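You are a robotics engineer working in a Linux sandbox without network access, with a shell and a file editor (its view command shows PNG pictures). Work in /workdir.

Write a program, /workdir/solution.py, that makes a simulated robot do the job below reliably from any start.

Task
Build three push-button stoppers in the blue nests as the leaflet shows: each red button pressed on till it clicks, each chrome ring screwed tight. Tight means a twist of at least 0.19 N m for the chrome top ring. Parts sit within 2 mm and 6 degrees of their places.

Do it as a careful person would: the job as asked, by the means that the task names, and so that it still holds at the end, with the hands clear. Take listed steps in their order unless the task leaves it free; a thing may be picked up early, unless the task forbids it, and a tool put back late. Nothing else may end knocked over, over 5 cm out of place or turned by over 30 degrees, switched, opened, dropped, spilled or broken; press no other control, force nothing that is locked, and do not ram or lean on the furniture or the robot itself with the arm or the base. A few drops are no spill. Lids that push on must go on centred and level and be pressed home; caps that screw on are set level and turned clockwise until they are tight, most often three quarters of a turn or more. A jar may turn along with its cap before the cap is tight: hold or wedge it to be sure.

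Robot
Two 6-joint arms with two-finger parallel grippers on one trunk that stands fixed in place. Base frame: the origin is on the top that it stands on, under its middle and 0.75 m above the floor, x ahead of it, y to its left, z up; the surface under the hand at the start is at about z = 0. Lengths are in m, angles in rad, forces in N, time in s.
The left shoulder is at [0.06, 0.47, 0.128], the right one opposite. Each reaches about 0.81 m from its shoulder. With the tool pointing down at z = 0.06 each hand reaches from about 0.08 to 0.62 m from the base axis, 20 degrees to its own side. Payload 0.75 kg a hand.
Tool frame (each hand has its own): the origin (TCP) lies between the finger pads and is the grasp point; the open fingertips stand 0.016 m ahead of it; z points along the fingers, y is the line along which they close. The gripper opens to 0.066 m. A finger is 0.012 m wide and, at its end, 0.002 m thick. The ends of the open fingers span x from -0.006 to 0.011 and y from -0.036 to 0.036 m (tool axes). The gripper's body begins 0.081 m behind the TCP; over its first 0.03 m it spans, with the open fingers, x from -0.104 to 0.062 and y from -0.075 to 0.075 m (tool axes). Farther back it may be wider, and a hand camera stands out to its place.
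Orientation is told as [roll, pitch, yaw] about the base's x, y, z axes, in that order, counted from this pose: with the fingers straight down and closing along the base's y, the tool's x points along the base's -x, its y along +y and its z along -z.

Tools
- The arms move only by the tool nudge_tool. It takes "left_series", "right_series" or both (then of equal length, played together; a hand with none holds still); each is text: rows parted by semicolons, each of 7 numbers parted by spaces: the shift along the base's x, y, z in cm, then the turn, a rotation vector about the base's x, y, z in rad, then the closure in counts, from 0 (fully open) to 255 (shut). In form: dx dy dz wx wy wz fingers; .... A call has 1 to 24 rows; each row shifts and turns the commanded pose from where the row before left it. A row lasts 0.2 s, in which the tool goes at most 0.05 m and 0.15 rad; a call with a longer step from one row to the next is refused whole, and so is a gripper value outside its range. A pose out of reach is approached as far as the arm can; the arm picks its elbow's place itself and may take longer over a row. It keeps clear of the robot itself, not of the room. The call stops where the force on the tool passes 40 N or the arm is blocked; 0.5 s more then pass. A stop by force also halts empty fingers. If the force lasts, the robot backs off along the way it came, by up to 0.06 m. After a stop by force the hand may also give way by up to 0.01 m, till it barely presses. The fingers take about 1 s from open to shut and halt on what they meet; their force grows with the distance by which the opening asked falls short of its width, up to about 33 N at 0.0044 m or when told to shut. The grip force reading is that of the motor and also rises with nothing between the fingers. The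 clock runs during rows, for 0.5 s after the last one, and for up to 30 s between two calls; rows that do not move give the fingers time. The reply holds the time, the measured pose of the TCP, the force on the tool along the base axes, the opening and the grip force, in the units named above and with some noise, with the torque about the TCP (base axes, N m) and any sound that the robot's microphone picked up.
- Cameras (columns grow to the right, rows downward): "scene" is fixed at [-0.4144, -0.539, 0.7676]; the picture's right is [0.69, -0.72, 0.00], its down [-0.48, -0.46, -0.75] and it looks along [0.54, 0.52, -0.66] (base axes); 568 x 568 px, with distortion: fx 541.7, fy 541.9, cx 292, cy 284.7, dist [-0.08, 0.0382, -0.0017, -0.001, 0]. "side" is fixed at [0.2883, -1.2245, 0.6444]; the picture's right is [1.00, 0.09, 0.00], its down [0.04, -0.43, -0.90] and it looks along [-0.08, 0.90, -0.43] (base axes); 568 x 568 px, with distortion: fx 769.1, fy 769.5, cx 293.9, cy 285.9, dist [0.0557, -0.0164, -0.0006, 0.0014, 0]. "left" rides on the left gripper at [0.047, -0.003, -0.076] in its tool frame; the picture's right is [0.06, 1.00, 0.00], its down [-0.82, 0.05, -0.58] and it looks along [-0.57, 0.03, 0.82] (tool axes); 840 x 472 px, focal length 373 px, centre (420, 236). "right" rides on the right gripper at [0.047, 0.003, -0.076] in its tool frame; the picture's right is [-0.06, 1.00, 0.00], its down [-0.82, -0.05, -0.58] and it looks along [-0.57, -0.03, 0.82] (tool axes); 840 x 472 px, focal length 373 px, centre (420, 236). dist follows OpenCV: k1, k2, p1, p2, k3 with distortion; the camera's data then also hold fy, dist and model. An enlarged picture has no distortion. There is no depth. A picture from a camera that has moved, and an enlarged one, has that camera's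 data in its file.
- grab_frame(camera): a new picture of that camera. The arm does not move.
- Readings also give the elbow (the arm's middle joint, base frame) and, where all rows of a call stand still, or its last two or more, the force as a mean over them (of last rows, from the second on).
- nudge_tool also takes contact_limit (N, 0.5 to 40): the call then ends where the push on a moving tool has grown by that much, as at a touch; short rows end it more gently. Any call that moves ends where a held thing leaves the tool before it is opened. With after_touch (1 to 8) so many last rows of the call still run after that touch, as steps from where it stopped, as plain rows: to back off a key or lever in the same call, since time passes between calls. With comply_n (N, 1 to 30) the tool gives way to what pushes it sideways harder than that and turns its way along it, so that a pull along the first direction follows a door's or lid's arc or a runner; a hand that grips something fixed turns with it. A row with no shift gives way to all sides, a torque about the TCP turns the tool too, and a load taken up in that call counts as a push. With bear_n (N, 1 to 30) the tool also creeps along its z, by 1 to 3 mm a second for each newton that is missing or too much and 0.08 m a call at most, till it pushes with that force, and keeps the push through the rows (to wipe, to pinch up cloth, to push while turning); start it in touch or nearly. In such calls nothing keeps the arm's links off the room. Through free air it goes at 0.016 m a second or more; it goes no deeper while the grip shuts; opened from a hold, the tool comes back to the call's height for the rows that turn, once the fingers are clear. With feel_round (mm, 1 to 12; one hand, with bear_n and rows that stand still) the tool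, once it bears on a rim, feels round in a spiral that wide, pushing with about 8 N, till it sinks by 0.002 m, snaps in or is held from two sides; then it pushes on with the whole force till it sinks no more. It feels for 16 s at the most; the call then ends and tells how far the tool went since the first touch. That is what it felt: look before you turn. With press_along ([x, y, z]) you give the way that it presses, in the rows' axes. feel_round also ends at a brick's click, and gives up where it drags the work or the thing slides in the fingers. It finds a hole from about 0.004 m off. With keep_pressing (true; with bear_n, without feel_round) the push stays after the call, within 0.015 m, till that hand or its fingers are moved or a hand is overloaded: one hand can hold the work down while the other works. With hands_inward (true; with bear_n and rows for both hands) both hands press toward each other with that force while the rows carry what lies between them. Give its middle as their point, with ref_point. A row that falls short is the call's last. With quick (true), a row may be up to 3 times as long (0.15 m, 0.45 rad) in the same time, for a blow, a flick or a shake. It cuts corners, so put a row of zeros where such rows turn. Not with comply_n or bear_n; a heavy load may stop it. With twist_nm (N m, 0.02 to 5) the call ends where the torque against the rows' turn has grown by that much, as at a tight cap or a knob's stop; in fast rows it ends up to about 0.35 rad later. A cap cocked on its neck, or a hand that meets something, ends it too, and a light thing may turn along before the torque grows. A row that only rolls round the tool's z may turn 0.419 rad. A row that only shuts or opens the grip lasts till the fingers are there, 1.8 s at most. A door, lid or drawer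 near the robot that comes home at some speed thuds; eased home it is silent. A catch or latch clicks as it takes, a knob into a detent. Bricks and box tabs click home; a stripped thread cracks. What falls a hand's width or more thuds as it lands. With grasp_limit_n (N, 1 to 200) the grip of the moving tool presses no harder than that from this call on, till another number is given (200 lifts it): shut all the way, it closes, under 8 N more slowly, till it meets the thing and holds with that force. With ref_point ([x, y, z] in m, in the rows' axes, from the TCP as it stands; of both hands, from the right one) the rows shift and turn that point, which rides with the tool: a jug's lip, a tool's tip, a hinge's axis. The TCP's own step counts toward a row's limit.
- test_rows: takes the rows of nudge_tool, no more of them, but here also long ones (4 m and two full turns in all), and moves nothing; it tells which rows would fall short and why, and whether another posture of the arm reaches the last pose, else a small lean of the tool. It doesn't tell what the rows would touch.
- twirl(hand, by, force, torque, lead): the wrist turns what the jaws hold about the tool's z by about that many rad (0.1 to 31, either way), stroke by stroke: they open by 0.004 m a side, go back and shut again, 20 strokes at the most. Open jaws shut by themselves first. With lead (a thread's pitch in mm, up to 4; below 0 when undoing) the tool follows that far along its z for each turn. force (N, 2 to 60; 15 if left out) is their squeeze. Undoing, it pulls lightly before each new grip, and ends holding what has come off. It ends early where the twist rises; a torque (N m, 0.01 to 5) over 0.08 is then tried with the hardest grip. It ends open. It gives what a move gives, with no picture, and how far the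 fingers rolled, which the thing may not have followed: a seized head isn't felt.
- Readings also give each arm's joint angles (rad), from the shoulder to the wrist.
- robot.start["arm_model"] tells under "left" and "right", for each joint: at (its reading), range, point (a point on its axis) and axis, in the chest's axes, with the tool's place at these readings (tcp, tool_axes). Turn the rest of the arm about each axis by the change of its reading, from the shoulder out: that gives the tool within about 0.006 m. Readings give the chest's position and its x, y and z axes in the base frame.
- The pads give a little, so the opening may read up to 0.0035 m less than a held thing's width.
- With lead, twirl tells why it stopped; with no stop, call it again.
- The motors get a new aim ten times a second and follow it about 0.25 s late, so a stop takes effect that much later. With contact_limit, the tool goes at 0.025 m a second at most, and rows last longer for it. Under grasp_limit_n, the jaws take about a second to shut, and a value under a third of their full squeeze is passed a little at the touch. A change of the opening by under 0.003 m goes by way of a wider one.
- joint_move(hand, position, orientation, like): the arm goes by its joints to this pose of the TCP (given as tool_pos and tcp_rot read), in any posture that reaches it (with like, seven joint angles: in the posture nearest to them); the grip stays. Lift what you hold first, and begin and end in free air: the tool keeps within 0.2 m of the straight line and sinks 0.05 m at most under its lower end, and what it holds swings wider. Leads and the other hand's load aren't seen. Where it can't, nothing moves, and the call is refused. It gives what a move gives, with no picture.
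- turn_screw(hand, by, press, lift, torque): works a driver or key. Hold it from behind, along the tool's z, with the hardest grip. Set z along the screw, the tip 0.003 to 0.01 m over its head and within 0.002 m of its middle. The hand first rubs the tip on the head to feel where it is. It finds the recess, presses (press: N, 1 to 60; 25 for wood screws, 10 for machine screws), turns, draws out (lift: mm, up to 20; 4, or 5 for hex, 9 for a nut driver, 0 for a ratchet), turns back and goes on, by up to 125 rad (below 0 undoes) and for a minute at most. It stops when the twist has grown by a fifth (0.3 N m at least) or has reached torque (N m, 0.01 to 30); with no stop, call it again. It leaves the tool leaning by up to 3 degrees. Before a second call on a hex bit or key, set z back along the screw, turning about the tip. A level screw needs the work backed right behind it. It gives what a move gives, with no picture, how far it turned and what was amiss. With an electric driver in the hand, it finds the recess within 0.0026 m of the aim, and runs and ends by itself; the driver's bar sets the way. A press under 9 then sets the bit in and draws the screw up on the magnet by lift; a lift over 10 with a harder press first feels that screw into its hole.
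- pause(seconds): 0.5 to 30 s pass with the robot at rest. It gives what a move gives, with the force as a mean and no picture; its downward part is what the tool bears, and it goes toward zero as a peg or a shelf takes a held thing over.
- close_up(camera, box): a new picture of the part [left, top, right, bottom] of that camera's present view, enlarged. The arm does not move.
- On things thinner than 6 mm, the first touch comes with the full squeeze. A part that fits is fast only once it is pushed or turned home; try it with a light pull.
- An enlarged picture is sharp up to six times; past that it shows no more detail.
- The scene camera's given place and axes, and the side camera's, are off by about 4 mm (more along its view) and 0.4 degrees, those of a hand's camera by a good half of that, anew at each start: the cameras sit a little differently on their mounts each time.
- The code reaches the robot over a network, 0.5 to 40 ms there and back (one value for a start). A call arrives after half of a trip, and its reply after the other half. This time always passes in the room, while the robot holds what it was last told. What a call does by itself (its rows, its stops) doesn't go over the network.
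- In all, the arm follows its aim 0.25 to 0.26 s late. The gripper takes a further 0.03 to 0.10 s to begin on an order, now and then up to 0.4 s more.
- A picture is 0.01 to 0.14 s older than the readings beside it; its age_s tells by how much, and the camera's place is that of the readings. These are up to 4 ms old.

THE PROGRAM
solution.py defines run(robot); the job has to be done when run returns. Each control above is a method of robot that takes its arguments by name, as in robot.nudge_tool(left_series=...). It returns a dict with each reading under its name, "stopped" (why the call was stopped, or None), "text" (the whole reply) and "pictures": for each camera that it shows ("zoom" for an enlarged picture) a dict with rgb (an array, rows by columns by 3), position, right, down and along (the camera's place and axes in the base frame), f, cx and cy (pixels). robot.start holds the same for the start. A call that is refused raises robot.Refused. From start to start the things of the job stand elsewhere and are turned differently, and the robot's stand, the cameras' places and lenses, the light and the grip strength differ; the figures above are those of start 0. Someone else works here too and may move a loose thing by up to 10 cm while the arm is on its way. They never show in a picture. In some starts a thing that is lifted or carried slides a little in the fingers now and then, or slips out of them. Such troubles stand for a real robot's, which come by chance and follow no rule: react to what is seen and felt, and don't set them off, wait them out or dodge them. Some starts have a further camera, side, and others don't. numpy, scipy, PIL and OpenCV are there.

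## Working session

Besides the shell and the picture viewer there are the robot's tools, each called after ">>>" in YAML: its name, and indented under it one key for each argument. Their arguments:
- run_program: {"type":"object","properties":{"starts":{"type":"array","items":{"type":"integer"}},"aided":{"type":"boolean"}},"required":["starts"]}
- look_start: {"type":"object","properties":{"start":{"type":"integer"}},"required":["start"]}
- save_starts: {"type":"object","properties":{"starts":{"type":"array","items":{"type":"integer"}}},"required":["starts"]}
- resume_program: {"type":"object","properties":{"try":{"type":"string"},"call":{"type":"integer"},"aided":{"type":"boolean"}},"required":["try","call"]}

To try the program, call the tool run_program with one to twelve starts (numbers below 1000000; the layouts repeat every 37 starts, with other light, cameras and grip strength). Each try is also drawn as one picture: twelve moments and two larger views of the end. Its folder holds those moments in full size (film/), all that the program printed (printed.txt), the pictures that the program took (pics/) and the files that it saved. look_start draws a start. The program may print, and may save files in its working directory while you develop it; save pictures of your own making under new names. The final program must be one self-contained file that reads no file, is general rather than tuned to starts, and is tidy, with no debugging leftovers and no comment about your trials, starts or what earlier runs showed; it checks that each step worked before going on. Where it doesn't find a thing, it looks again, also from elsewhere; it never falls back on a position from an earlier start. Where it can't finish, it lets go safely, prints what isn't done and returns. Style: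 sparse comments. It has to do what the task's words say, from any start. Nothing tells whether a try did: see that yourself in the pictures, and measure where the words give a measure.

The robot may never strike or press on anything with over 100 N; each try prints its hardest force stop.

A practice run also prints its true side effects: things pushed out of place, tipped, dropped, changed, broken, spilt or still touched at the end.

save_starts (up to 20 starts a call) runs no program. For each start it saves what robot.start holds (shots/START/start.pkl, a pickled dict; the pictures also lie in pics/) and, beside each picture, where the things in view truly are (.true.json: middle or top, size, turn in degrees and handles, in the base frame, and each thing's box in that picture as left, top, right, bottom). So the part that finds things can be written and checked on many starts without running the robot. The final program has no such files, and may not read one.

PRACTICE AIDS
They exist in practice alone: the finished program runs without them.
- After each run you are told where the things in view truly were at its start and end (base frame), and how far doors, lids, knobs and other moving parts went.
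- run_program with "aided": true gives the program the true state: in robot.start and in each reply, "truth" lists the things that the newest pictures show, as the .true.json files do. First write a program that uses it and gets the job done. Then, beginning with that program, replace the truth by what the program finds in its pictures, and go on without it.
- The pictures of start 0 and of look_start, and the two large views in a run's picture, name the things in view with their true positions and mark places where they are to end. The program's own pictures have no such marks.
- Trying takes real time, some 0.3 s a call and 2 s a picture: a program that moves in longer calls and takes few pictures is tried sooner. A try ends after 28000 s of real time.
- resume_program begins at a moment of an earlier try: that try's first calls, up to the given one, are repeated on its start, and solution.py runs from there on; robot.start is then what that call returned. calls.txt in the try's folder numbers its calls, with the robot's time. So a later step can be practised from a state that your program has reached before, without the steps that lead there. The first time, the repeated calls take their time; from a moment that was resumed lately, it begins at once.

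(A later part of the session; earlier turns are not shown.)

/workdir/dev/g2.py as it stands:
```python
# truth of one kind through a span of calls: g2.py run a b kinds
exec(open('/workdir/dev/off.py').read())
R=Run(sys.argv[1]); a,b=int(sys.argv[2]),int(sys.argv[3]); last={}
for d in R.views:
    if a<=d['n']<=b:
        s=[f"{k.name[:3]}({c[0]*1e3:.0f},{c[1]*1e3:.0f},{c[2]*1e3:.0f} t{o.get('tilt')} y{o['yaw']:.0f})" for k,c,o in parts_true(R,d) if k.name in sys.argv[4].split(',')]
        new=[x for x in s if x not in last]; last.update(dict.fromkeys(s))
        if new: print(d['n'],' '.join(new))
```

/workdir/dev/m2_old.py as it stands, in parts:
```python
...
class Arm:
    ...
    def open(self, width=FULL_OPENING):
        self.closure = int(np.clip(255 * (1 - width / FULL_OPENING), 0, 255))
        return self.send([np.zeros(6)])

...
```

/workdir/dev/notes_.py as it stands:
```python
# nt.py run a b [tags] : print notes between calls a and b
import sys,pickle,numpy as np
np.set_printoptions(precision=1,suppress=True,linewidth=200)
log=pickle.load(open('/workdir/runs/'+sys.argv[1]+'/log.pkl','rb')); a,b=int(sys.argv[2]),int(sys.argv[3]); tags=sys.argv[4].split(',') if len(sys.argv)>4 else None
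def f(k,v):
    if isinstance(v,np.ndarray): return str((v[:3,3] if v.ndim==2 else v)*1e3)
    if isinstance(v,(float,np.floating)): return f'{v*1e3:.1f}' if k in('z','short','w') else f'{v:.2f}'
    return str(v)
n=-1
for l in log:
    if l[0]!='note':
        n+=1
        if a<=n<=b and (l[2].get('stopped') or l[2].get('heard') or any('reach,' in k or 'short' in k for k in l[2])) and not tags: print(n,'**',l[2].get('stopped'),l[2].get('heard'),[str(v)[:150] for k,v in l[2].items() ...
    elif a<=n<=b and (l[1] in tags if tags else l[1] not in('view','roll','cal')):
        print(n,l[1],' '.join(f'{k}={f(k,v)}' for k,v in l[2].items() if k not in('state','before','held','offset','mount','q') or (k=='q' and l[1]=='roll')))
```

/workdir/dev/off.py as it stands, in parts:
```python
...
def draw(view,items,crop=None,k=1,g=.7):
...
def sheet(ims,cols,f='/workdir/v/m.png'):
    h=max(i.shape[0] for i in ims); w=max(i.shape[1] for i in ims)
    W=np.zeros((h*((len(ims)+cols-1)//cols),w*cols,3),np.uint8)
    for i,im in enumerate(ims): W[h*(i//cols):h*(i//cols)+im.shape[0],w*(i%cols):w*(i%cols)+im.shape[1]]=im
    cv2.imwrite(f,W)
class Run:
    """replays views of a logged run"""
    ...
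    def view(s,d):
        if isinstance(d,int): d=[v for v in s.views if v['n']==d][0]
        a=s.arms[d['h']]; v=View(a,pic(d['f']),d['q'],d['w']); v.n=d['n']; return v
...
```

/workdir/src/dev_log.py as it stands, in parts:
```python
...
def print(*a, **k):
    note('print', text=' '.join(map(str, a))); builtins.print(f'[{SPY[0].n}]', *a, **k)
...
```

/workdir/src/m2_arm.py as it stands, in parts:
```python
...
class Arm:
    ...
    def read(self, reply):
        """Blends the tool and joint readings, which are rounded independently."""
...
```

>>> run_program:
  starts: [123,124,125,126,127,128,129,130,148,149,150,151]
  aided: true

```text
start 123: the program ran to its end; ended at 1115 s after 845 calls; force stops 0; side effects: none; picture: runs/024_start123/film.png
truly, at the start (base frame, m): white stopper valve middle [0.488, 0.42, 0.031], turned -15.0 degrees; orange valve gasket middle [0.365, 0.37, 0.036], turned -90.0 degrees; black stopper body middle [0.291, 0.488, 0.021], turned 28.0 degrees; small steel spring middle [0.138, -0.283, 0.011], turned 114.0 degrees; white stopper valve middle [0.137, 0.159, 0.031], turned -176.0 degrees; orange valve gasket middle [0.365, 0.3, 0.036], turned -90.0 degrees; black stopper body middle [0.466, 0.31, 0.021], turned 34.0 degrees; small steel spring middle [0.292, -0.172, 0.011], turned -80.0 degrees; white stopper valve middle [0.401, 0.126, 0.031], turned -3.0 degrees; orange valve gasket middle [0.365, 0.23, 0.036], turned -90.0 degrees; black stopper body middle [0.448, 0.024, 0.021], turned 155.0 degrees; small steel spring middle [0.223, -0.286, 0.011], turned -24.0 degrees; red push button middle [0.495, -0.334, 0.008], turned -121.0 degrees; chrome top ring middle [0.18, -0.01, 0.01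], turned 30.0 degrees; red push button middle [0.304, -0.389, 0.008], turned -37.0 degrees; chrome top ring middle [0.574, -0.161, 0.01], turned -58.0 degrees
truly, at the end (base frame, m): white stopper valve middle [0.325, 0.105, 0.041], turned -18.0 degrees; black stopper body middle [0.321, 0.019, 0.039], turned -93.0 degrees; small steel spring middle [0.324, 0.02, 0.051], turned -141.0 degrees; white stopper valve middle [0.325, 0.02, 0.041], turned 76.0 degrees; black stopper body middle [0.321, 0.104, 0.039], turned -93.0 degrees; white stopper valve middle [0.325, -0.066, 0.041], turned -34.0 degrees; black stopper body middle [0.321, -0.066, 0.039], turned -93.0 degrees; red push button middle [0.325, 0.02, 0.07], turned -110.0 degrees; chrome top ring middle [0.325, 0.104, 0.061], turned -101.0 degrees; red push button middle [0.325, -0.066, 0.07], turned -38.0 degrees; chrome top ring middle [0.325, 0.019, 0.061], turned 148.0 degrees; red push button middle [0.325, 0.105, 0.07], turned 51.0 degrees; chrome top ring middle [0.325, -0.066, 0.061], turned 38.0 degrees; box of buttons middle [0.645, 0.47, 0.035], turned -96.0 degrees; box of gaskets middle [0.655, -0.45, 0.03], turned -87.0 degrees
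end 845 1114.7

start 124: the program ran to its end; ended at 1159 s after 878 calls; force stops 0; side effects: none; picture: runs/024_start124/film.png
truly, at the start (base frame, m): white stopper valve middle [0.419, 0.106, 0.031], turned -78.0 degrees; orange valve gasket middle [0.365, 0.37, 0.036], turned -90.0 degrees; black stopper body middle [0.283, 0.397, 0.021], turned 115.0 degrees; small steel spring middle [0.223, -0.004, 0.011], turned -176.0 degrees; white stopper valve middle [0.509, 0.345, 0.031], turned -115.0 degrees; orange valve gasket middle [0.365, 0.3, 0.036], turned -90.0 degrees; black stopper body middle [0.45, -0.035, 0.021], turned 104.0 degrees; small steel spring middle [0.455, -0.457, 0.011], turned 154.0 degrees; white stopper valve middle [0.184, 0.353, 0.031], turned -24.0 degrees; orange valve gasket middle [0.365, 0.23, 0.036], turned -90.0 degrees; black stopper body middle [0.196, 0.25, 0.021], turned -30.0 degrees; small steel spring middle [0.198, -0.436, 0.011], turned -58.0 degrees; red push button middle [0.432, -0.32, 0.008], turned -39.0 degrees; chrome top ring middle [0.393, -0.419, 0.01], turned 1.0 degrees; red push button middle [0.293, -0.254, 0.008], turned -175.0 degrees; chrome top ring middle [0.205, -0.342, 0.01], turned 99.0 degrees
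truly, at the end (base frame, m): black stopper body middle [0.321, 0.104, 0.039], turned -93.0 degrees; small steel spring middle [0.325, 0.104, 0.051], turned -134.0 degrees; white stopper valve middle [0.325, 0.02, 0.041], turned 74.0 degrees; black stopper body middle [0.321, -0.066, 0.039], turned -93.0 degrees; small steel spring middle [0.325, -0.066, 0.051], turned 162.0 degrees; white stopper valve middle [0.325, 0.104, 0.041], turned 18.0 degrees; black stopper body middle [0.321, 0.019, 0.039], turned -93.0 degrees; small steel spring middle [0.325, 0.019, 0.051], turned 118.0 degrees; red push button middle [0.325, -0.066, 0.07], turned -55.0 degrees; chrome top ring middle [0.325, -0.066, 0.061], turned -166.0 degrees; red push button middle [0.325, 0.02, 0.07], turned -162.0 degrees; chrome top ring middle [0.325, 0.019, 0.061], turned -168.0 degrees; red push button middle [0.325, 0.104, 0.07], turned -133.0 degrees; chrome top ring middle [0.325, 0.104, 0.061], turned 51.0 degrees; box of buttons middle [0.645, 0.47, 0.035], turned -96.0 degrees; box of gaskets middle [0.655, -0.45, 0.03], turned -87.0 degrees
[310] a body is not where it was
[319] a body does not lie as expected
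end 878 1159.3

start 125: the program ran to its end; ended at 1106 s after 852 calls; force stops 0; side effects: none; picture: runs/024_start125/film.png
truly, at the start (base frame, m): white stopper valve middle [0.511, 0.371, 0.031], turned -47.0 degrees; orange valve gasket middle [0.315, 0.42, 0.036], turned -90.0 degrees; black stopper body middle [0.399, 0.24, 0.021], turned 151.0 degrees; small steel spring middle [0.31, -0.244, 0.017], turned 101.0 degrees; white stopper valve middle [0.152, 0.262, 0.031], turned 70.0 degrees; orange valve gasket middle [0.315, 0.35, 0.036], turned -90.0 degrees; black stopper body middle [0.425, 0.415, 0.021], turned -170.0 degrees; small steel spring middle [0.078, -0.352, 0.011], turned -51.0 degrees; white stopper valve middle [0.17, 0.206, 0.031], turned -84.0 degrees; orange valve gasket middle [0.315, 0.28, 0.036], turned -90.0 degrees; black stopper body middle [0.216, 0.411, 0.021], turned 114.0 degrees; small steel spring middle [0.232, -0.131, 0.011], turned -2.0 degrees; red push button middle [0.397, 0.062, 0.008], turned 20.0 degrees; chrome top ring middle [0.177, -0.278, 0.01], turned -69.0 degrees; red push button middle [0.525, -0.195, 0.008], turned -32.0 degrees; chrome top ring middle [0.404, -0.239, 0.01], turned -78.0 degrees
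truly, at the end (base frame, m): orange valve gasket middle [0.275, 0.154, 0.016], turned -64.0 degrees; black stopper body middle [0.271, -0.016, 0.039], turned -93.0 degrees; small steel spring middle [0.275, 0.07, 0.051], turned 125.0 degrees; white stopper valve middle [0.275, 0.07, 0.041], turned 143.0 degrees; orange valve gasket middle [0.275, 0.069, 0.016], turned -44.0 degrees; black stopper body middle [0.271, 0.154, 0.039], turned -92.0 degrees; small steel spring middle [0.276, -0.016, 0.051], turned 49.0 degrees; white stopper valve middle [0.275, -0.016, 0.041], turned 137.0 degrees; orange valve gasket middle [0.276, -0.016, 0.016], turned -43.0 degrees; black stopper body middle [0.271, 0.069, 0.039], turned -92.0 degrees; small steel spring middle [0.275, 0.154, 0.051], turned 71.0 degrees; red push button middle [0.275, 0.155, 0.07], turned 48.0 degrees; chrome top ring middle [0.275, -0.016, 0.061], turned 81.0 degrees; red push button middle [0.275, 0.07, 0.07], turned -64.0 degrees; chrome top ring middle [0.275, 0.154, 0.061], turned 175.0 degrees; red push button middle [0.275, -0.016, 0.07], turned 108.0 degrees
end 852 1106.1

start 126: the program ran to its end; ended at 1260 s after 953 calls; force stops 0; side effects: none; picture: runs/024_start126/film.png
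truly, at the start (base frame, m): white stopper valve middle [0.337, 0.079, 0.031], turned -27.0 degrees; orange valve gasket middle [0.265, 0.32, 0.036], turned -90.0 degrees; black stopper body middle [0.374, 0.297, 0.021], turned 2.0 degrees; small steel spring middle [0.308, -0.002, 0.011], turned 75.0 degrees; white stopper valve middle [0.097, 0.223, 0.031], turned -10.0 degrees; orange valve gasket middle [0.265, 0.25, 0.036], turned -90.0 degrees; black stopper body middle [0.35, 0.408, 0.021], turned -178.0 degrees; small steel spring middle [0.137, -0.198, 0.011], turned -64.0 degrees; white stopper valve middle [0.355, -0.002, 0.031], turned -60.0 degrees; orange valve gasket middle [0.265, 0.18, 0.036], turned -90.0 degrees; black stopper body middle [0.147, 0.04, 0.021], turned 45.0 degrees; small steel spring middle [0.213, -0.42, 0.011], turned -38.0 degrees; red push button middle [0.144, -0.312, 0.008], turned 149.0 degrees; chrome top ring middle [0.335, -0.116, 0.01], turned 21.0 degrees; red push button middle [0.213, -0.49, 0.008], turned -121.0 degrees; chrome top ring middle [0.404, -0.295, 0.01], turned 159.0 degrees
truly, at the end (base frame, m): white stopper valve middle [0.225, -0.03, 0.041], turned -161.0 degrees; orange valve gasket middle [0.225, 0.054, 0.016], turned -59.0 degrees; black stopper body middle [0.221, -0.116, 0.039], turned -93.0 degrees; small steel spring middle [0.225, 0.054, 0.051], turned 72.0 degrees; white stopper valve middle [0.225, 0.055, 0.041], turned 68.0 degrees; orange valve gasket middle [0.226, -0.031, 0.016], turned -34.0 degrees; black stopper body middle [0.221, -0.031, 0.039], turned -92.0 degrees; small steel spring middle [0.225, -0.03, 0.051], turned -139.0 degrees; white stopper valve middle [0.225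, -0.115, 0.041], turned 58.0 degrees; orange valve gasket middle [0.225, -0.116, 0.016], turned 120.0 degrees; black stopper body middle [0.221, 0.054, 0.039], turned -92.0 degrees; small steel spring middle [0.225, -0.115, 0.051], turned -53.0 degrees; red push button middle [0.225, -0.03, 0.07], turned 105.0 degrees; chrome top ring middle [0.225, 0.054, 0.061], turned 157.0 degrees; red push button middle [0.225, -0.115, 0.07], turned -137.0 degrees; chrome top ring middle [0.225, -0.031, 0.061], turned -53.0 degrees
[480] a spring cannot be taken that way
end 953 1259.8

start 127: the program ran to its end; ended at 1535 s after 1044 calls; force stops 0; side effects: none; picture: runs/024_start127/film.png
truly, at the start (base frame, m): white stopper valve middle [0.56, 0.348, 0.031], turned 140.0 degrees; orange valve gasket middle [0.315, 0.42, 0.036], turned -90.0 degrees; black stopper body middle [0.404, 0.475, 0.021], turned 144.0 degrees; small steel spring middle [0.134, -0.033, 0.011], turned 173.0 degrees; white stopper valve middle [0.188, 0.011, 0.031], turned 122.0 degrees; orange valve gasket middle [0.315, 0.35, 0.036], turned -90.0 degrees; black stopper body middle [0.294, 0.54, 0.021], turned -28.0 degrees; small steel spring middle [0.236, -0.215, 0.011], turned 85.0 degrees; white stopper valve middle [0.417, 0.375, 0.031], turned -38.0 degrees; orange valve gasket middle [0.315, 0.28, 0.036], turned -90.0 degrees; black stopper body middle [0.39, 0.145, 0.021], turned 16.0 degrees; small steel spring middle [0.532, -0.178, 0.011], turned -142.0 degrees; red push button middle [0.079, -0.274, 0.008], turned -171.0 degrees; chrome top ring middle [0.414, 0.018, 0.01], turned -144.0 degrees; red push button middle [0.05, -0.108, 0.008],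 turned -1.0 degrees; chrome top ring middle [0.305, -0.422, 0.01], turned 61.0 degrees
truly, at the end (base frame, m): black stopper body middle [0.271, 0.069, 0.039], turned -93.0 degrees; small steel spring middle [0.276, 0.154, 0.051], turned -135.0 degrees; white stopper valve middle [0.275, -0.016, 0.041], turned -120.0 degrees; black stopper body middle [0.272, 0.155, 0.039], turned -91.0 degrees; white stopper valve middle [0.275, 0.154, 0.041], turned -23.0 degrees; black stopper body middle [0.271, -0.016, 0.039], turned -93.0 degrees; small steel spring middle [0.275, 0.069, 0.051], turned -172.0 degrees; red push button middle [0.275, -0.016, 0.07], turned 99.0 degrees; chrome top ring middle [0.275, 0.069, 0.061], turned 33.0 degrees; red push button middle [0.275, 0.154, 0.07], turned 89.0 degrees; chrome top ring middle [0.275, -0.016, 0.061], turned 21.0 degrees; red push button middle [0.275, 0.069, 0.07], turned 177.0 degrees; chrome top ring middle [0.64, -0.255, 0.01], turned 87.0 degrees; box of buttons middle [0.595, 0.52, 0.035], turned -96.0 degrees; box of gaskets middle [0.605, -0.4, 0.03], turned -87.0 degrees
[691] a ring slipped out of the fingers
[703] a ring is not where it was
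[708] a ring is out of reach
[710] a ring is out of reach
[809] a ring is out of reach
[918] a ring is out of reach
[922] a ring is out of reach
[924] a ring is out of reach
[926] a ring is out of reach
[928] a ring is out of reach
[930] a ring is out of reach
[1032] a ring is out of reach
[1036] a ring is out of reach
[1038] a ring is out of reach
[1044] Not done: stopper 3 lacks its ring
end 1044 1534.8

start 128: the program ran to its end; ended at 1249 s after 949 calls; force stops 0; side effects: none; picture: runs/024_start128/film.png
truly, at the start (base frame, m): white stopper valve middle [0.15, 0.27, 0.031], turned -132.0 degrees; orange valve gasket middle [0.315, 0.32, 0.036], turned -90.0 degrees; black stopper body middle [0.059, 0.305, 0.021], turned 176.0 degrees; small steel spring middle [0.443, -0.323, 0.011], turned 167.0 degrees; white stopper valve middle [0.418, 0.298, 0.031], turned -52.0 degrees; orange valve gasket middle [0.315, 0.25, 0.036], turned -90.0 degrees; black stopper body middle [0.368, 0.445, 0.021], turned -63.0 degrees; small steel spring middle [0.359, -0.203, 0.011], turned 12.0 degrees; white stopper valve middle [0.222, -0.211, 0.031], turned 140.0 degrees; orange valve gasket middle [0.315, 0.18, 0.036], turned -90.0 degrees; black stopper body middle [0.377, 0.061, 0.021], turned -172.0 degrees; red push button middle [0.183, 0.05, 0.008], turned -5.0 degrees; chrome top ring middle [0.375, -0.073, 0.01], turned -11.0 degrees; red push button middle [0.115, -0.19, 0.008], turned -27.0 degrees; chrome top ring middle [0.084, -0.09, 0.01], turned -83.0 degrees; red push button middle [0.309, -0.455, 0.008], turned 12.0 degrees
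truly, at the end (base frame, m): white stopper valve middle [0.275, -0.031, 0.041], turned 76.0 degrees; orange valve gasket middle [0.275, 0.054, 0.016], turned -83.0 degrees; black stopper body middle [0.271, 0.054, 0.039], turned -93.0 degrees; small steel spring middle [0.276, -0.116, 0.051], turned 110.0 degrees; white stopper valve middle [0.275, 0.054, 0.041], turned -22.0 degrees; orange valve gasket middle [0.275, -0.031, 0.016], turned 113.0 degrees; black stopper body middle [0.271, -0.031, 0.039], turned -93.0 degrees; small steel spring middle [0.275, 0.054, 0.051], turned 35.0 degrees; white stopper valve middle [0.275, -0.116, 0.041], turned 77.0 degrees; orange valve gasket middle [0.276, -0.115, 0.016], turned -102.0 degrees; black stopper body middle [0.271, -0.116, 0.039], turned -93.0 degrees; red push button middle [0.275, 0.054, 0.07], turned 23.0 degrees; chrome top ring middle [0.275, -0.031, 0.061], turned -149.0 degrees; red push button middle [0.275, -0.031, 0.07], turned -88.0 degrees; chrome top ring middle [0.275, 0.054, 0.061], turned 87.0 degrees; red push button middle [0.275, -0.116, 0.07], turned 9.0 degrees
[340] a body does not lie as expected
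end 949 1248.8

start 129: the program ran to its end; ended at 1313 s after 972 calls; force stops 0; side effects: none; picture: runs/024_start129/film.png
truly, at the start (base frame, m): white stopper valve middle [0.218, 0.474, 0.031], turned -128.0 degrees; orange valve gasket middle [0.365, 0.37, 0.036], turned -90.0 degrees; black stopper body middle [0.437, 0.212, 0.021], turned -123.0 degrees; small steel spring middle [0.164, -0.237, 0.011], turned 46.0 degrees; white stopper valve middle [0.435, 0.384, 0.031], turned 160.0 degrees; orange valve gasket middle [0.365, 0.3, 0.036], turned -90.0 degrees; black stopper body middle [0.408, 0.052, 0.021], turned -102.0 degrees; small steel spring middle [0.364, -0.139, 0.008], turned -1.0 degrees; white stopper valve middle [0.5, 0.469, 0.031], turned 56.0 degrees; orange valve gasket middle [0.365, 0.23, 0.036], turned -90.0 degrees; black stopper body middle [0.19, 0.1, 0.021], turned -124.0 degrees; small steel spring middle [0.28, -0.297, 0.011], turned -176.0 degrees; red push button middle [0.304, -0.421, 0.008], turned 10.0 degrees; chrome top ring middle [0.436, -0.129, 0.01], turned 135.0 degrees; red push button middle [0.432, -0.217, 0.008], turned 168.0 degrees; chrome top ring middle [0.507, -0.371, 0.01], turned -74.0 degrees
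truly, at the end (base frame, m): white stopper valve middle [0.325, 0.104, 0.041], turned -135.0 degrees; orange valve gasket middle [0.325, 0.104, 0.016], turned -67.0 degrees; black stopper body middle [0.321, 0.104, 0.039], turned -93.0 degrees; small steel spring middle [0.324, 0.019, 0.051], turned -30.0 degrees; white stopper valve middle [0.325, -0.065, 0.041], turned 82.0 degrees; orange valve gasket middle [0.325, 0.019, 0.016], turned -33.0 degrees; black stopper body middle [0.321, -0.066, 0.039], turned -93.0 degrees; small steel spring middle [0.325, 0.104, 0.051], turned -109.0 degrees; white stopper valve middle [0.325, 0.02, 0.041], turned -11.0 degrees; orange valve gasket middle [0.325, -0.065, 0.016], turned -130.0 degrees; black stopper body middle [0.321, 0.019, 0.039], turned -93.0 degrees; small steel spring middle [0.324, -0.066, 0.051], turned 153.0 degrees; red push button middle [0.325, -0.065, 0.07], turned -5.0 degrees; chrome top ring middle [0.325, 0.104, 0.061], turned -48.0 degrees; red push button middle [0.325, 0.104, 0.07], turned 152.0 degrees; chrome top ring middle [0.325, -0.066, 0.061], turned -178.0 degrees
[683] a ring is not where it was
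end 972 1312.6

start 130: the program ran to its end; ended at 1187 s after 894 calls; force stops 0; side effects: none; picture: runs/024_start130/film.png
truly, at the start (base frame, m): white stopper valve middle [0.222, -0.032, 0.031], turned 80.0 degrees; orange valve gasket middle [0.365, 0.37, 0.036], turned -90.0 degrees; black stopper body middle [0.21, 0.408, 0.021], turned 0.0 degrees; small steel spring middle [0.442, -0.444, 0.011], turned -119.0 degrees; white stopper valve middle [0.448, 0.39, 0.031], turned -11.0 degrees; orange valve gasket middle [0.365, 0.3, 0.036], turned -90.0 degrees; black stopper body middle [0.231, 0.229, 0.021], turned 25.0 degrees; small steel spring middle [0.231, -0.356, 0.011], turned 32.0 degrees; white stopper valve middle [0.447, 0.212, 0.031], turned -179.0 degrees; orange valve gasket middle [0.365, 0.23, 0.036], turned -90.0 degrees; black stopper body middle [0.453, 0.088, 0.021], turned 119.0 degrees; small steel spring middle [0.331, -0.413, 0.011], turned -127.0 degrees; red push button middle [0.415, -0.004, 0.008], turned -113.0 degrees; chrome top ring middle [0.462, -0.105, 0.01], turned -5.0 degrees; red push button middle [0.206, 0.085, 0.008], turned 77.0 degrees; chrome top ring middle [0.529, -0.287, 0.01], turned -24.0 degrees
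truly, at the end (base frame, m): white stopper valve middle [0.325, -0.065, 0.041], turned -175.0 degrees; orange valve gasket middle [0.325, 0.104, 0.016], turned -80.0 degrees; black stopper body middle [0.321, 0.104, 0.039], turned -93.0 degrees; small steel spring middle [0.325, -0.066, 0.051], turned -86.0 degrees; white stopper valve middle [0.325, 0.105, 0.041], turned 0.0 degrees; orange valve gasket middle [0.326, 0.02, 0.016], turned -36.0 degrees; black stopper body middle [0.321, 0.019, 0.039], turned -93.0 degrees; small steel spring middle [0.325, 0.104, 0.051], turned 150.0 degrees; white stopper valve middle [0.325, 0.02, 0.041], turned 30.0 degrees; orange valve gasket middle [0.326, -0.066, 0.016], turned -2.0 degrees; black stopper body middle [0.321, -0.065, 0.039], turned -92.0 degrees; small steel spring middle [0.325, 0.019, 0.051], turned -105.0 degrees; red push button middle [0.325, 0.02, 0.07], turned -69.0 degrees; chrome top ring middle [0.325, 0.104, 0.061], turned -152.0 degrees; red push button middle [0.325, 0.105, 0.07], turned 136.0 degrees; chrome top ring middle [0.325, 0.019, 0.061], turned -161.0 degrees
end 894 1186.5

start 148: the program ran to its end; ended at 1249 s after 920 calls; force stops 0; side effects: none; picture: runs/024_start148/film.png
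truly, at the start (base frame, m): white stopper valve middle [0.085, -0.021, 0.031], turned 144.0 degrees; orange valve gasket middle [0.265, 0.32, 0.036], turned -90.0 degrees; black stopper body middle [0.285, 0.462, 0.021], turned -45.0 degrees; small steel spring middle [0.499, -0.354, 0.011], turned -7.0 degrees; orange valve gasket middle [0.265, 0.25, 0.036], turned -90.0 degrees; black stopper body middle [-0.014, 0.164, 0.021], turned -70.0 degrees; small steel spring middle [0.338, -0.007, 0.011], turned 24.0 degrees; white stopper valve middle [0.388, 0.219, 0.031], turned -71.0 degrees; orange valve gasket middle [0.265, 0.18, 0.036], turned -90.0 degrees; black stopper body middle [0.302, 0.086, 0.021], turned -132.0 degrees; small steel spring middle [0.065, -0.075, 0.011], turned -24.0 degrees; red push button middle [0.089, -0.14, 0.008], turned 68.0 degrees; chrome top ring middle [0.34, -0.066, 0.01], turned 171.0 degrees; red push button middle [0.157, -0.226, 0.008], turned -167.0 degrees; chrome top ring middle [0.428, -0.355, 0.01], turned 10.0 degrees; red push button middle [0.341, -0.175, 0.008], turned -47.0 degrees
truly, at the end (base frame, m): white stopper valve middle [0.225, -0.115, 0.041], turned -21.0 degrees; orange valve gasket middle [0.225, 0.054, 0.016], turned -75.0 degrees; black stopper body middle [0.221, -0.031, 0.039], turned -93.0 degrees; small steel spring middle [0.226, -0.116, 0.051], turned 44.0 degrees; white stopper valve middle [0.225, -0.03, 0.041], turned 93.0 degrees; orange valve gasket middle [0.225, -0.03, 0.016], turned -40.0 degrees; black stopper body middle [0.221, 0.054, 0.039], turned -93.0 degrees; small steel spring middle [0.225, 0.054, 0.051], turned 87.0 degrees; white stopper valve middle [0.225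, 0.055, 0.041], turned 165.0 degrees; orange valve gasket middle [0.225, -0.115, 0.016], turned 123.0 degrees; black stopper body middle [0.221, -0.116, 0.039], turned -93.0 degrees; small steel spring middle [0.225, -0.031, 0.051], turned -137.0 degrees; red push button middle [0.225, 0.055, 0.07], turned 50.0 degrees; chrome top ring middle [0.225, 0.054, 0.061], turned -72.0 degrees; red push button middle [0.225, -0.115, 0.07], turned 116.0 degrees; chrome top ring middle [0.225, -0.116, 0.061], turned -140.0 degrees
end 920 1249.5

start 149: the program ran to its end; ended at 1204 s after 913 calls; force stops 0; side effects: none; picture: runs/024_start149/film.png
truly, at the start (base frame, m): white stopper valve middle [0.278, 0.446, 0.031], turned -67.0 degrees; orange valve gasket middle [0.315, 0.32, 0.036], turned -90.0 degrees; black stopper body middle [0.184, 0.261, 0.021], turned 69.0 degrees; small steel spring middle [0.311, -0.395, 0.017], turned -164.0 degrees; white stopper valve middle [0.091, 0.037, 0.031], turned 1.0 degrees; orange valve gasket middle [0.315, 0.25, 0.036], turned -90.0 degrees; black stopper body middle [0.407, 0.094, 0.021], turned -65.0 degrees; small steel spring middle [0.412, -0.019, 0.011], turned -179.0 degrees; white stopper valve middle [0.431, -0.085, 0.031], turned -116.0 degrees; orange valve gasket middle [0.315, 0.18, 0.036], turned -90.0 degrees; black stopper body middle [0.469, 0.309, 0.021], turned 134.0 degrees; small steel spring middle [0.12, -0.076, 0.011], turned 153.0 degrees; red push button middle [0.159, 0.047, 0.008], turned -164.0 degrees; chrome top ring middle [0.381, -0.44, 0.01], turned -120.0 degrees; red push button middle [0.345, -0.071, 0.008], turned -34.0 degrees; chrome top ring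 middle [0.435, -0.303, 0.01], turned -118.0 degrees
truly, at the end (base frame, m): white stopper valve middle [0.275, 0.055, 0.041], turned 130.0 degrees; orange valve gasket middle [0.275, 0.054, 0.016], turned -34.0 degrees; black stopper body middle [0.272, -0.031, 0.039], turned -92.0 degrees; small steel spring middle [0.275, 0.054, 0.051], turned -61.0 degrees; white stopper valve middle [0.275, -0.03, 0.041], turned 149.0 degrees; orange valve gasket middle [0.275, -0.031, 0.016], turned -33.0 degrees; black stopper body middle [0.271, -0.116, 0.039], turned -93.0 degrees; small steel spring middle [0.275, -0.031, 0.051], turned 133.0 degrees; white stopper valve middle [0.275, -0.116, 0.041], turned 13.0 degrees; orange valve gasket middle [0.276, -0.116, 0.016], turned -142.0 degrees; black stopper body middle [0.271, 0.054, 0.039], turned -92.0 degrees; small steel spring middle [0.275, -0.116, 0.051], turned 72.0 degrees; red push button middle [0.275, 0.055, 0.07], turned -105.0 degrees; chrome top ring middle [0.275, -0.116, 0.061], turned 94.0 degrees; red push button middle [0.275, -0.03, 0.07], turned 160.0 degrees; chrome top ring middle [0.275, 0.054, 0.061], turned 92.0 degrees
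[301] a body is not where it was
[310] a body does not lie as expected
[437] a spring is not where it was
end 913 1203.8

start 150: the program ran to its end; ended at 1097 s after 863 calls; force stops 0; side effects: none; picture: runs/024_start150/film.png
truly, at the start (base frame, m): white stopper valve middle [0.224, 0.453, 0.031], turned 172.0 degrees; orange valve gasket middle [0.365, 0.37, 0.036], turned -90.0 degrees; black stopper body middle [0.13, 0.1, 0.021], turned 37.0 degrees; small steel spring middle [0.46, 0.138, 0.011], turned 22.0 degrees; white stopper valve middle [0.442, 0.445, 0.031], turned 59.0 degrees; orange valve gasket middle [0.365, 0.3, 0.036], turned -90.0 degrees; black stopper body middle [0.235, 0.332, 0.021], turned -111.0 degrees; small steel spring middle [0.285, -0.159, 0.011], turned 170.0 degrees; white stopper valve middle [0.432, 0.086, 0.031], turned -170.0 degrees; orange valve gasket middle [0.365, 0.23, 0.036], turned -90.0 degrees; black stopper body middle [0.498, 0.356, 0.021], turned -15.0 degrees; small steel spring middle [0.254, -0.2, 0.011], turned 10.0 degrees; red push button middle [0.437, -0.139, 0.008], turned 141.0 degrees; chrome top ring middle [0.438, 0.022, 0.01], turned 84.0 degrees; red push button middle [0.362, -0.439, 0.008], turned 3.0 degrees; chrome top ring middle [0.11, -0.076, 0.01], turned 41.0 degrees
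truly, at the end (base frame, m): white stopper valve middle [0.325, 0.105, 0.041], turned 171.0 degrees; orange valve gasket middle [0.325, 0.104, 0.016], turned -65.0 degrees; black stopper body middle [0.322, -0.065, 0.039], turned -90.0 degrees; white stopper valve middle [0.325, 0.02, 0.041], turned -123.0 degrees; orange valve gasket middle [0.325, 0.019, 0.016], turned -41.0 degrees; black stopper body middle [0.321, 0.019, 0.039], turned -93.0 degrees; small steel spring middle [0.325, 0.019, 0.051], turned 165.0 degrees; white stopper valve middle [0.325, -0.065, 0.041], turned 170.0 degrees; orange valve gasket middle [0.326, -0.065, 0.016], turned 153.0 degrees; black stopper body middle [0.321, 0.104, 0.039], turned -92.0 degrees; small steel spring middle [0.326, -0.065, 0.051], turned -47.0 degrees; red push button middle [0.325, 0.105, 0.07], turned -176.0 degrees; chrome top ring middle [0.325, 0.104, 0.061], turned -96.0 degrees; red push button middle [0.325, -0.065, 0.07], turned 3.0 degrees; chrome top ring middle [0.325, 0.019, 0.061], turned -174.0 degrees; red push button middle [0.325, 0.02, 0.07], turned 162.0 degrees
[449] a spring is not where it was
end 863 1097.0

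start 151: the program ran to its end; ended at 1104 s after 856 calls; force stops 0; side effects: none; picture: runs/024_start151/film.png
truly, at the start (base frame, m): white stopper valve middle [0.16, 0.3, 0.031], turned -87.0 degrees; orange valve gasket middle [0.315, 0.42, 0.036], turned -90.0 degrees; black stopper body middle [0.409, 0.468, 0.021], turned -169.0 degrees; small steel spring middle [0.435, 0.154, 0.011], turned -11.0 degrees; white stopper valve middle [0.236, 0.472, 0.031], turned -138.0 degrees; orange valve gasket middle [0.315, 0.35, 0.036], turned -90.0 degrees; black stopper body middle [0.414, 0.312, 0.021], turned 102.0 degrees; small steel spring middle [0.4, 0.138, 0.011], turned -1.0 degrees; white stopper valve middle [0.252, 0.3, 0.031], turned 68.0 degrees; orange valve gasket middle [0.315, 0.28, 0.036], turned -90.0 degrees; black stopper body middle [0.099, 0.215, 0.021], turned -126.0 degrees; small steel spring middle [0.358, -0.053, 0.011], turned 33.0 degrees; red push button middle [0.379, -0.144, 0.008], turned -175.0 degrees; chrome top ring middle [0.375, 0.071, 0.01], turned -29.0 degrees; red push button middle [0.19, -0.249, 0.008], turned 108.0 degrees; chrome top ring middle [0.401, -0.374, 0.01], turned 149.0 degrees
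truly, at the end (base frame, m): white stopper valve middle [0.275, -0.016, 0.041], turned 123.0 degrees; orange valve gasket middle [0.276, 0.154, 0.016], turned -64.0 degrees; black stopper body middle [0.272, 0.154, 0.039], turned -92.0 degrees; small steel spring middle [0.276, 0.154, 0.051], turned 35.0 degrees; white stopper valve middle [0.275, 0.155, 0.041], turned 176.0 degrees; orange valve gasket middle [0.275, 0.069, 0.016], turned -42.0 degrees; black stopper body middle [0.271, 0.069, 0.039], turned -93.0 degrees; small steel spring middle [0.275, 0.069, 0.051], turned -14.0 degrees; white stopper valve middle [0.275, 0.069, 0.041], turned 109.0 degrees; orange valve gasket middle [0.275, -0.016, 0.016], turned -39.0 degrees; black stopper body middle [0.271, -0.016, 0.039], turned -93.0 degrees; small steel spring middle [0.275, -0.016, 0.051], turned -142.0 degrees; red push button middle [0.275, 0.069, 0.07], turned -147.0 degrees; chrome top ring middle [0.276, 0.154, 0.061], turned 152.0 degrees; red push button middle [0.275, -0.016, 0.07], turned 47.0 degrees; chrome top ring middle [0.275, -0.016, 0.061], turned 106.0 degrees
end 856 1103.5
```

```bash
cd /workdir; python3 dev/notes_.py 024_start127 670 715 | cut -c1-200; python3 dev/g2.py 024_start127 660 1050 ring; python3 dev/n9.py 024 | cut -c1-400; cat > /tmp/v1.py <<'E'
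exec(open('/workdir/dev/off.py').read())
R=Run('024_start127'); ds=[d for d in R.views if 695<=d['n']<=712]; print([(d['n'],d['h']) for d in ds], R.S.leaflet)
sheet([cv2.resize(draw(R.view(d),[]),None,fx=.8,fy=.8) for d in ds[:6]],2)
E
python3 /tmp/v1.py
```

```text
677 screw> angle=4.37 tight=True twists=[0.  0.1 0.  0.1 0.3 0.4]
677 tighten> ok=True
677 fit kind=ring at=[ 527.6 -276.4    9.6] index=1 quality=0.87
677 pick kind=ring arm=right yaw=5.24 lean=0.25 put_yaw=1.31 cost=3.59 grip=0.01 target=[265.2  71.6  56. ]
679 sight> ok=True pose=[ 527.2 -276.7    0.2] kind=ring
682 sight> ok=True pose=[ 527.4 -276.3   -0.2] kind=ring
686 descend> short=0.4 z=8.3 miss=[0.1 0.  0.4]
688 hold kind=ring slid=False d=[-0.1  0.6  0.2 -1.4 20.1  0.8]
691 ** stopped in row 9 (right hand): the held thing left the tool; the commanded pose is now the measured one None []
691 print text=a ring slipped out of the fingers
691 recover kind=ring
694 search kind=ring count=2
696 examine kind=ring at=[ 533.9 -277.     9.7] tilt=0.00 quality=0.87
698 part_at at=[ 534.7 -277.4    8.2] tilt=0.00 quality=0.95 seen=1
698 examine> at=[ 534.4 -277.1    8.5] tilt=0.00 quality=0.66
698 fit kind=ring at=[ 534.4 -277.1    8.5] index=1 quality=0.66
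698 pick kind=ring arm=right yaw=2.36 lean=-0.50 put_yaw=4.97 cost=4.49 grip=0.01 target=[265.2  71.6  56. ]
700 sight> ok=True pose=[ 534.  -276.7   -0.4] kind=ring
703 sight> ok=False pose=[ 534.  -276.7   -0.4] kind=ring
703 print text=a ring is not where it was
703 recover kind=ring
706 examine kind=ring at=[ 534.  -276.7    9.1] tilt=0.00 quality=0.48
708 part_at at=[ 555.3 -306.3    9.5] tilt=0.00 quality=0.00 seen=0
708 examine> 
708 fit kind=ring at=[ 631.  -253.3    9.8] index=1 quality=0.73
708 print text=a ring is out of reach
708 recover kind=ring
708 examine kind=ring at=[ 631.  -253.3    9.8] tilt=0.00 quality=0.73
710 part_at at=[ 632.1 -253.1    9.2] tilt=0.00 quality=0.98 seen=1
710 examine> at=[ 632.  -253.     9.4] tilt=0.00 quality=0.73
710 fit kind=ring at=[ 632.  -253.     9.4] index=1 quality=0.73
710 print text=a ring is out of reach
710 recover kind=ring
710 examine kind=ring at=[ 632.  -253.     9.4] tilt=0.00 quality=0.73
712 part_at at=[ 632.1 -253.     9.3] tilt=0.00 quality=0.96 seen=1
712 examine> at=[ 632.  -252.9    9.5] tilt=0.00 quality=0.73
712 fit kind=ring at=[405.2  18.9   9.4] index=1 quality=0.94
712 pick kind=ring arm=left yaw=5.76 lean=0.25 put_yaw=5.76 cost=2.81 grip=0.01 target=[265.2  71.6  56. ]
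679 rin(414,18,10 t0 y-144) rin(275,-16,61 t0 y21)
728 rin(415,19,98 t0 y-144)
730 rin(276,71,93 t1 y-145)
735 rin(275,71,79 t0 y-145)
746 rin(276,70,66 t0 y-144)
814 rin(275,69,61 t0 y33)
tart123 72 valve h2 slid [1.6, -0.1, -2.5, 0.1, -1.0, -0.0] | 297 body inspect fails
tart124 160 valve inspect fails | 305 body inspect fails | 360 body inspect fails | 445 spring h2 slid [-1.6, 0.2, 3.6, 0.0, 0.2, 0.0] | 479 spring h2 slid [-3.6, 0.6, 8.3, -0.0, -8.8, -0.0]
tart125 
tart126 236 gasket h2 slid [-2.3, -0.1, -0.2, 0.0, -0.3, 0.0] | 316 body put short 4.8 | 429 body h4 slid [-0.0, -0.0, 0.0, -0.1, 0.1, 12.6] | 433 body h5 slid [0.4, -0.1, 0.1, 0.3, 1.1, -13.3] | 437 body h6 slid [-0.4, 0.1, -0.0, -0.2, -1.1, 12.5] | 451 body put short 6.9 | 453 body h7 slid [1.6, 0.0, -0.6, -0.5, 3.6, -11.3]
tart127 119 valve h4 slid [0.9, 0.1, 3.9, 0.1, 2.2, 0.0] | 133 valve inspect fails | 691 STOP stopped in row 9 (right hand): the held thing left
tart128 276 gasket h2 slid [-5.0, -0.1, 1.2, 0.1, -0.6, 0.0]
tart129 207 valve inspect fails | 556 spring put short 3.1
tart130 257 gasket h2 slid [-4.0, -0.1, 0.9, 0.2, -0.5, -0.0]
tart148 197 valve put short 8.5 | 212 valve put short 9.8 | 395 body h3 slid [1.9, -0.0, 3.2, -0.1, 3.3, -0.3] | 477 spring h2 slid [2.1, 0.2, -3.5, -0.0, 3.2, 0.0]
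tart149 
tart150 80 valve h4 slid [0.1, 0.3, 3.9, -0.2, 2.9, 0.2] | 164 valve inspect fails | 303 body inspect fails | 532 button h2 slid [-0.3, -0.1, 2.9, 0.0, 0.6, -0.0]
tart151 
stopover 233 [0. 0. 0. 0. 1.] 0.03
('valve', 'pick') 36 [-3.07 -1.07 -0.04  0.63  1.49] -0.14
('valve', 'put') 38 [-1.03  1.25  2.1   3.23  9.83] 2.38
('gasket', 'pick') 37 [-3.17 -0.54  0.03  0.86  1.99] 0.05
('gasket', 'put') 37 [-1.06 -0.58  0.02  0.82  1.12] 0.04
('body', 'pick') 41 [-1.35 -0.38  0.14  0.77  1.43] 0.13
('body', 'put') 42 [0.19 1.46 1.79 2.4  6.91] 1.96
('spring', 'pick') 37 [-1.04 -0.62  0.15  0.76  1.27] 0.11
('spring', 'put') 37 [-1.62 -0.76 -0.03  0.89  3.07] 0.07
('button', 'pick') 36 [-1.69 -0.74 -0.11  0.69  1.62] -0.1
('button', 'put') 36 [0.67 1.27 1.79 2.14 2.47] 1.72
('ring', 'pick') 36 [-2.53 -0.63 -0.02  1.03  1.67] 0.09
('ring', 'put') 35 [0.43 1.34 2.06 2.81 3.27] 2.03
('ring', 'screw') 70 [-2.12 -0.77  0.19  0.83  1.41] 0.1
angle 35 [9.36 9.4  9.47 9.58 9.67] 9.48
twist 35 [0.37 0.39 0.43 0.65 0.82] 0.48
strokes 35 [2. 2. 2. 2. 2.] 2.0
[(696, 'right'), (698, 'right'), (700, 'right'), (703, 'right'), (708, 'right'), (710, 'right'), (712, 'right')] (np.float64(-0.20999999999999966), np.float64(0.21000000000000033))
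```

View /workdir/v/m.png

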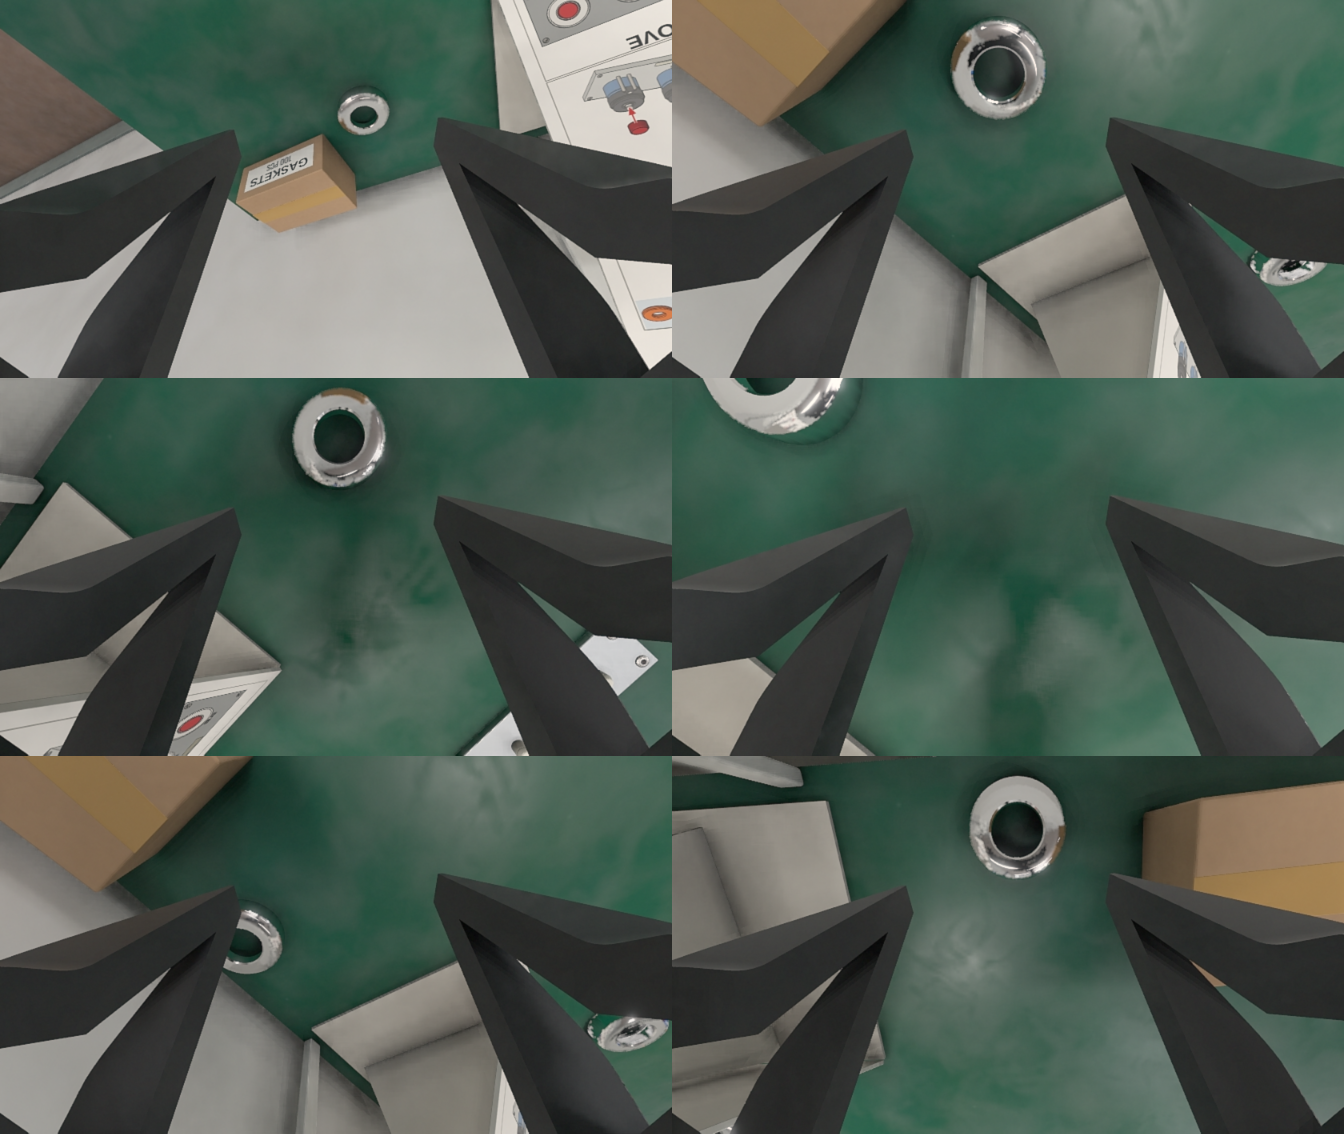

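```bash
cd /workdir; ls; ls keep | tail; cat dev/build.sh; wc -l src/*.py
```

```text
dev
keep
pics
runs
shots
solution.py
src
start0
v
src_019
src_020
src_021b
src_022
src_022b
src_024
src_ringflip
v018.py
#!/bin/bash
# build.sh [extra files...] -> solution.py
cd /workdir; cat src/m[0-9]*.py "$@" > solution.py || exit 1; python3 -c "import ast;ast.parse(open('solution.py').read())"; wc -l solution.py
    18 src/dev_drop.py
    28 src/dev_fault.py
    76 src/dev_log.py
    18 src/dev_state.py
   114 src/m1_geom.py
   145 src/m2_arm.py
   172 src/m3_view.py
   121 src/m4_jig.py
   361 src/m5_parts.py
   326 src/m6_station.py
   216 src/m7_plan.py
   426 src/m8_job.py
   142 src/t_asm.py
    20 src/t_data.py
    36 src/t_drop.py
    26 src/t_pos.py
    21 src/t_step.py
    33 src/t_tight.py
  2299 total
```

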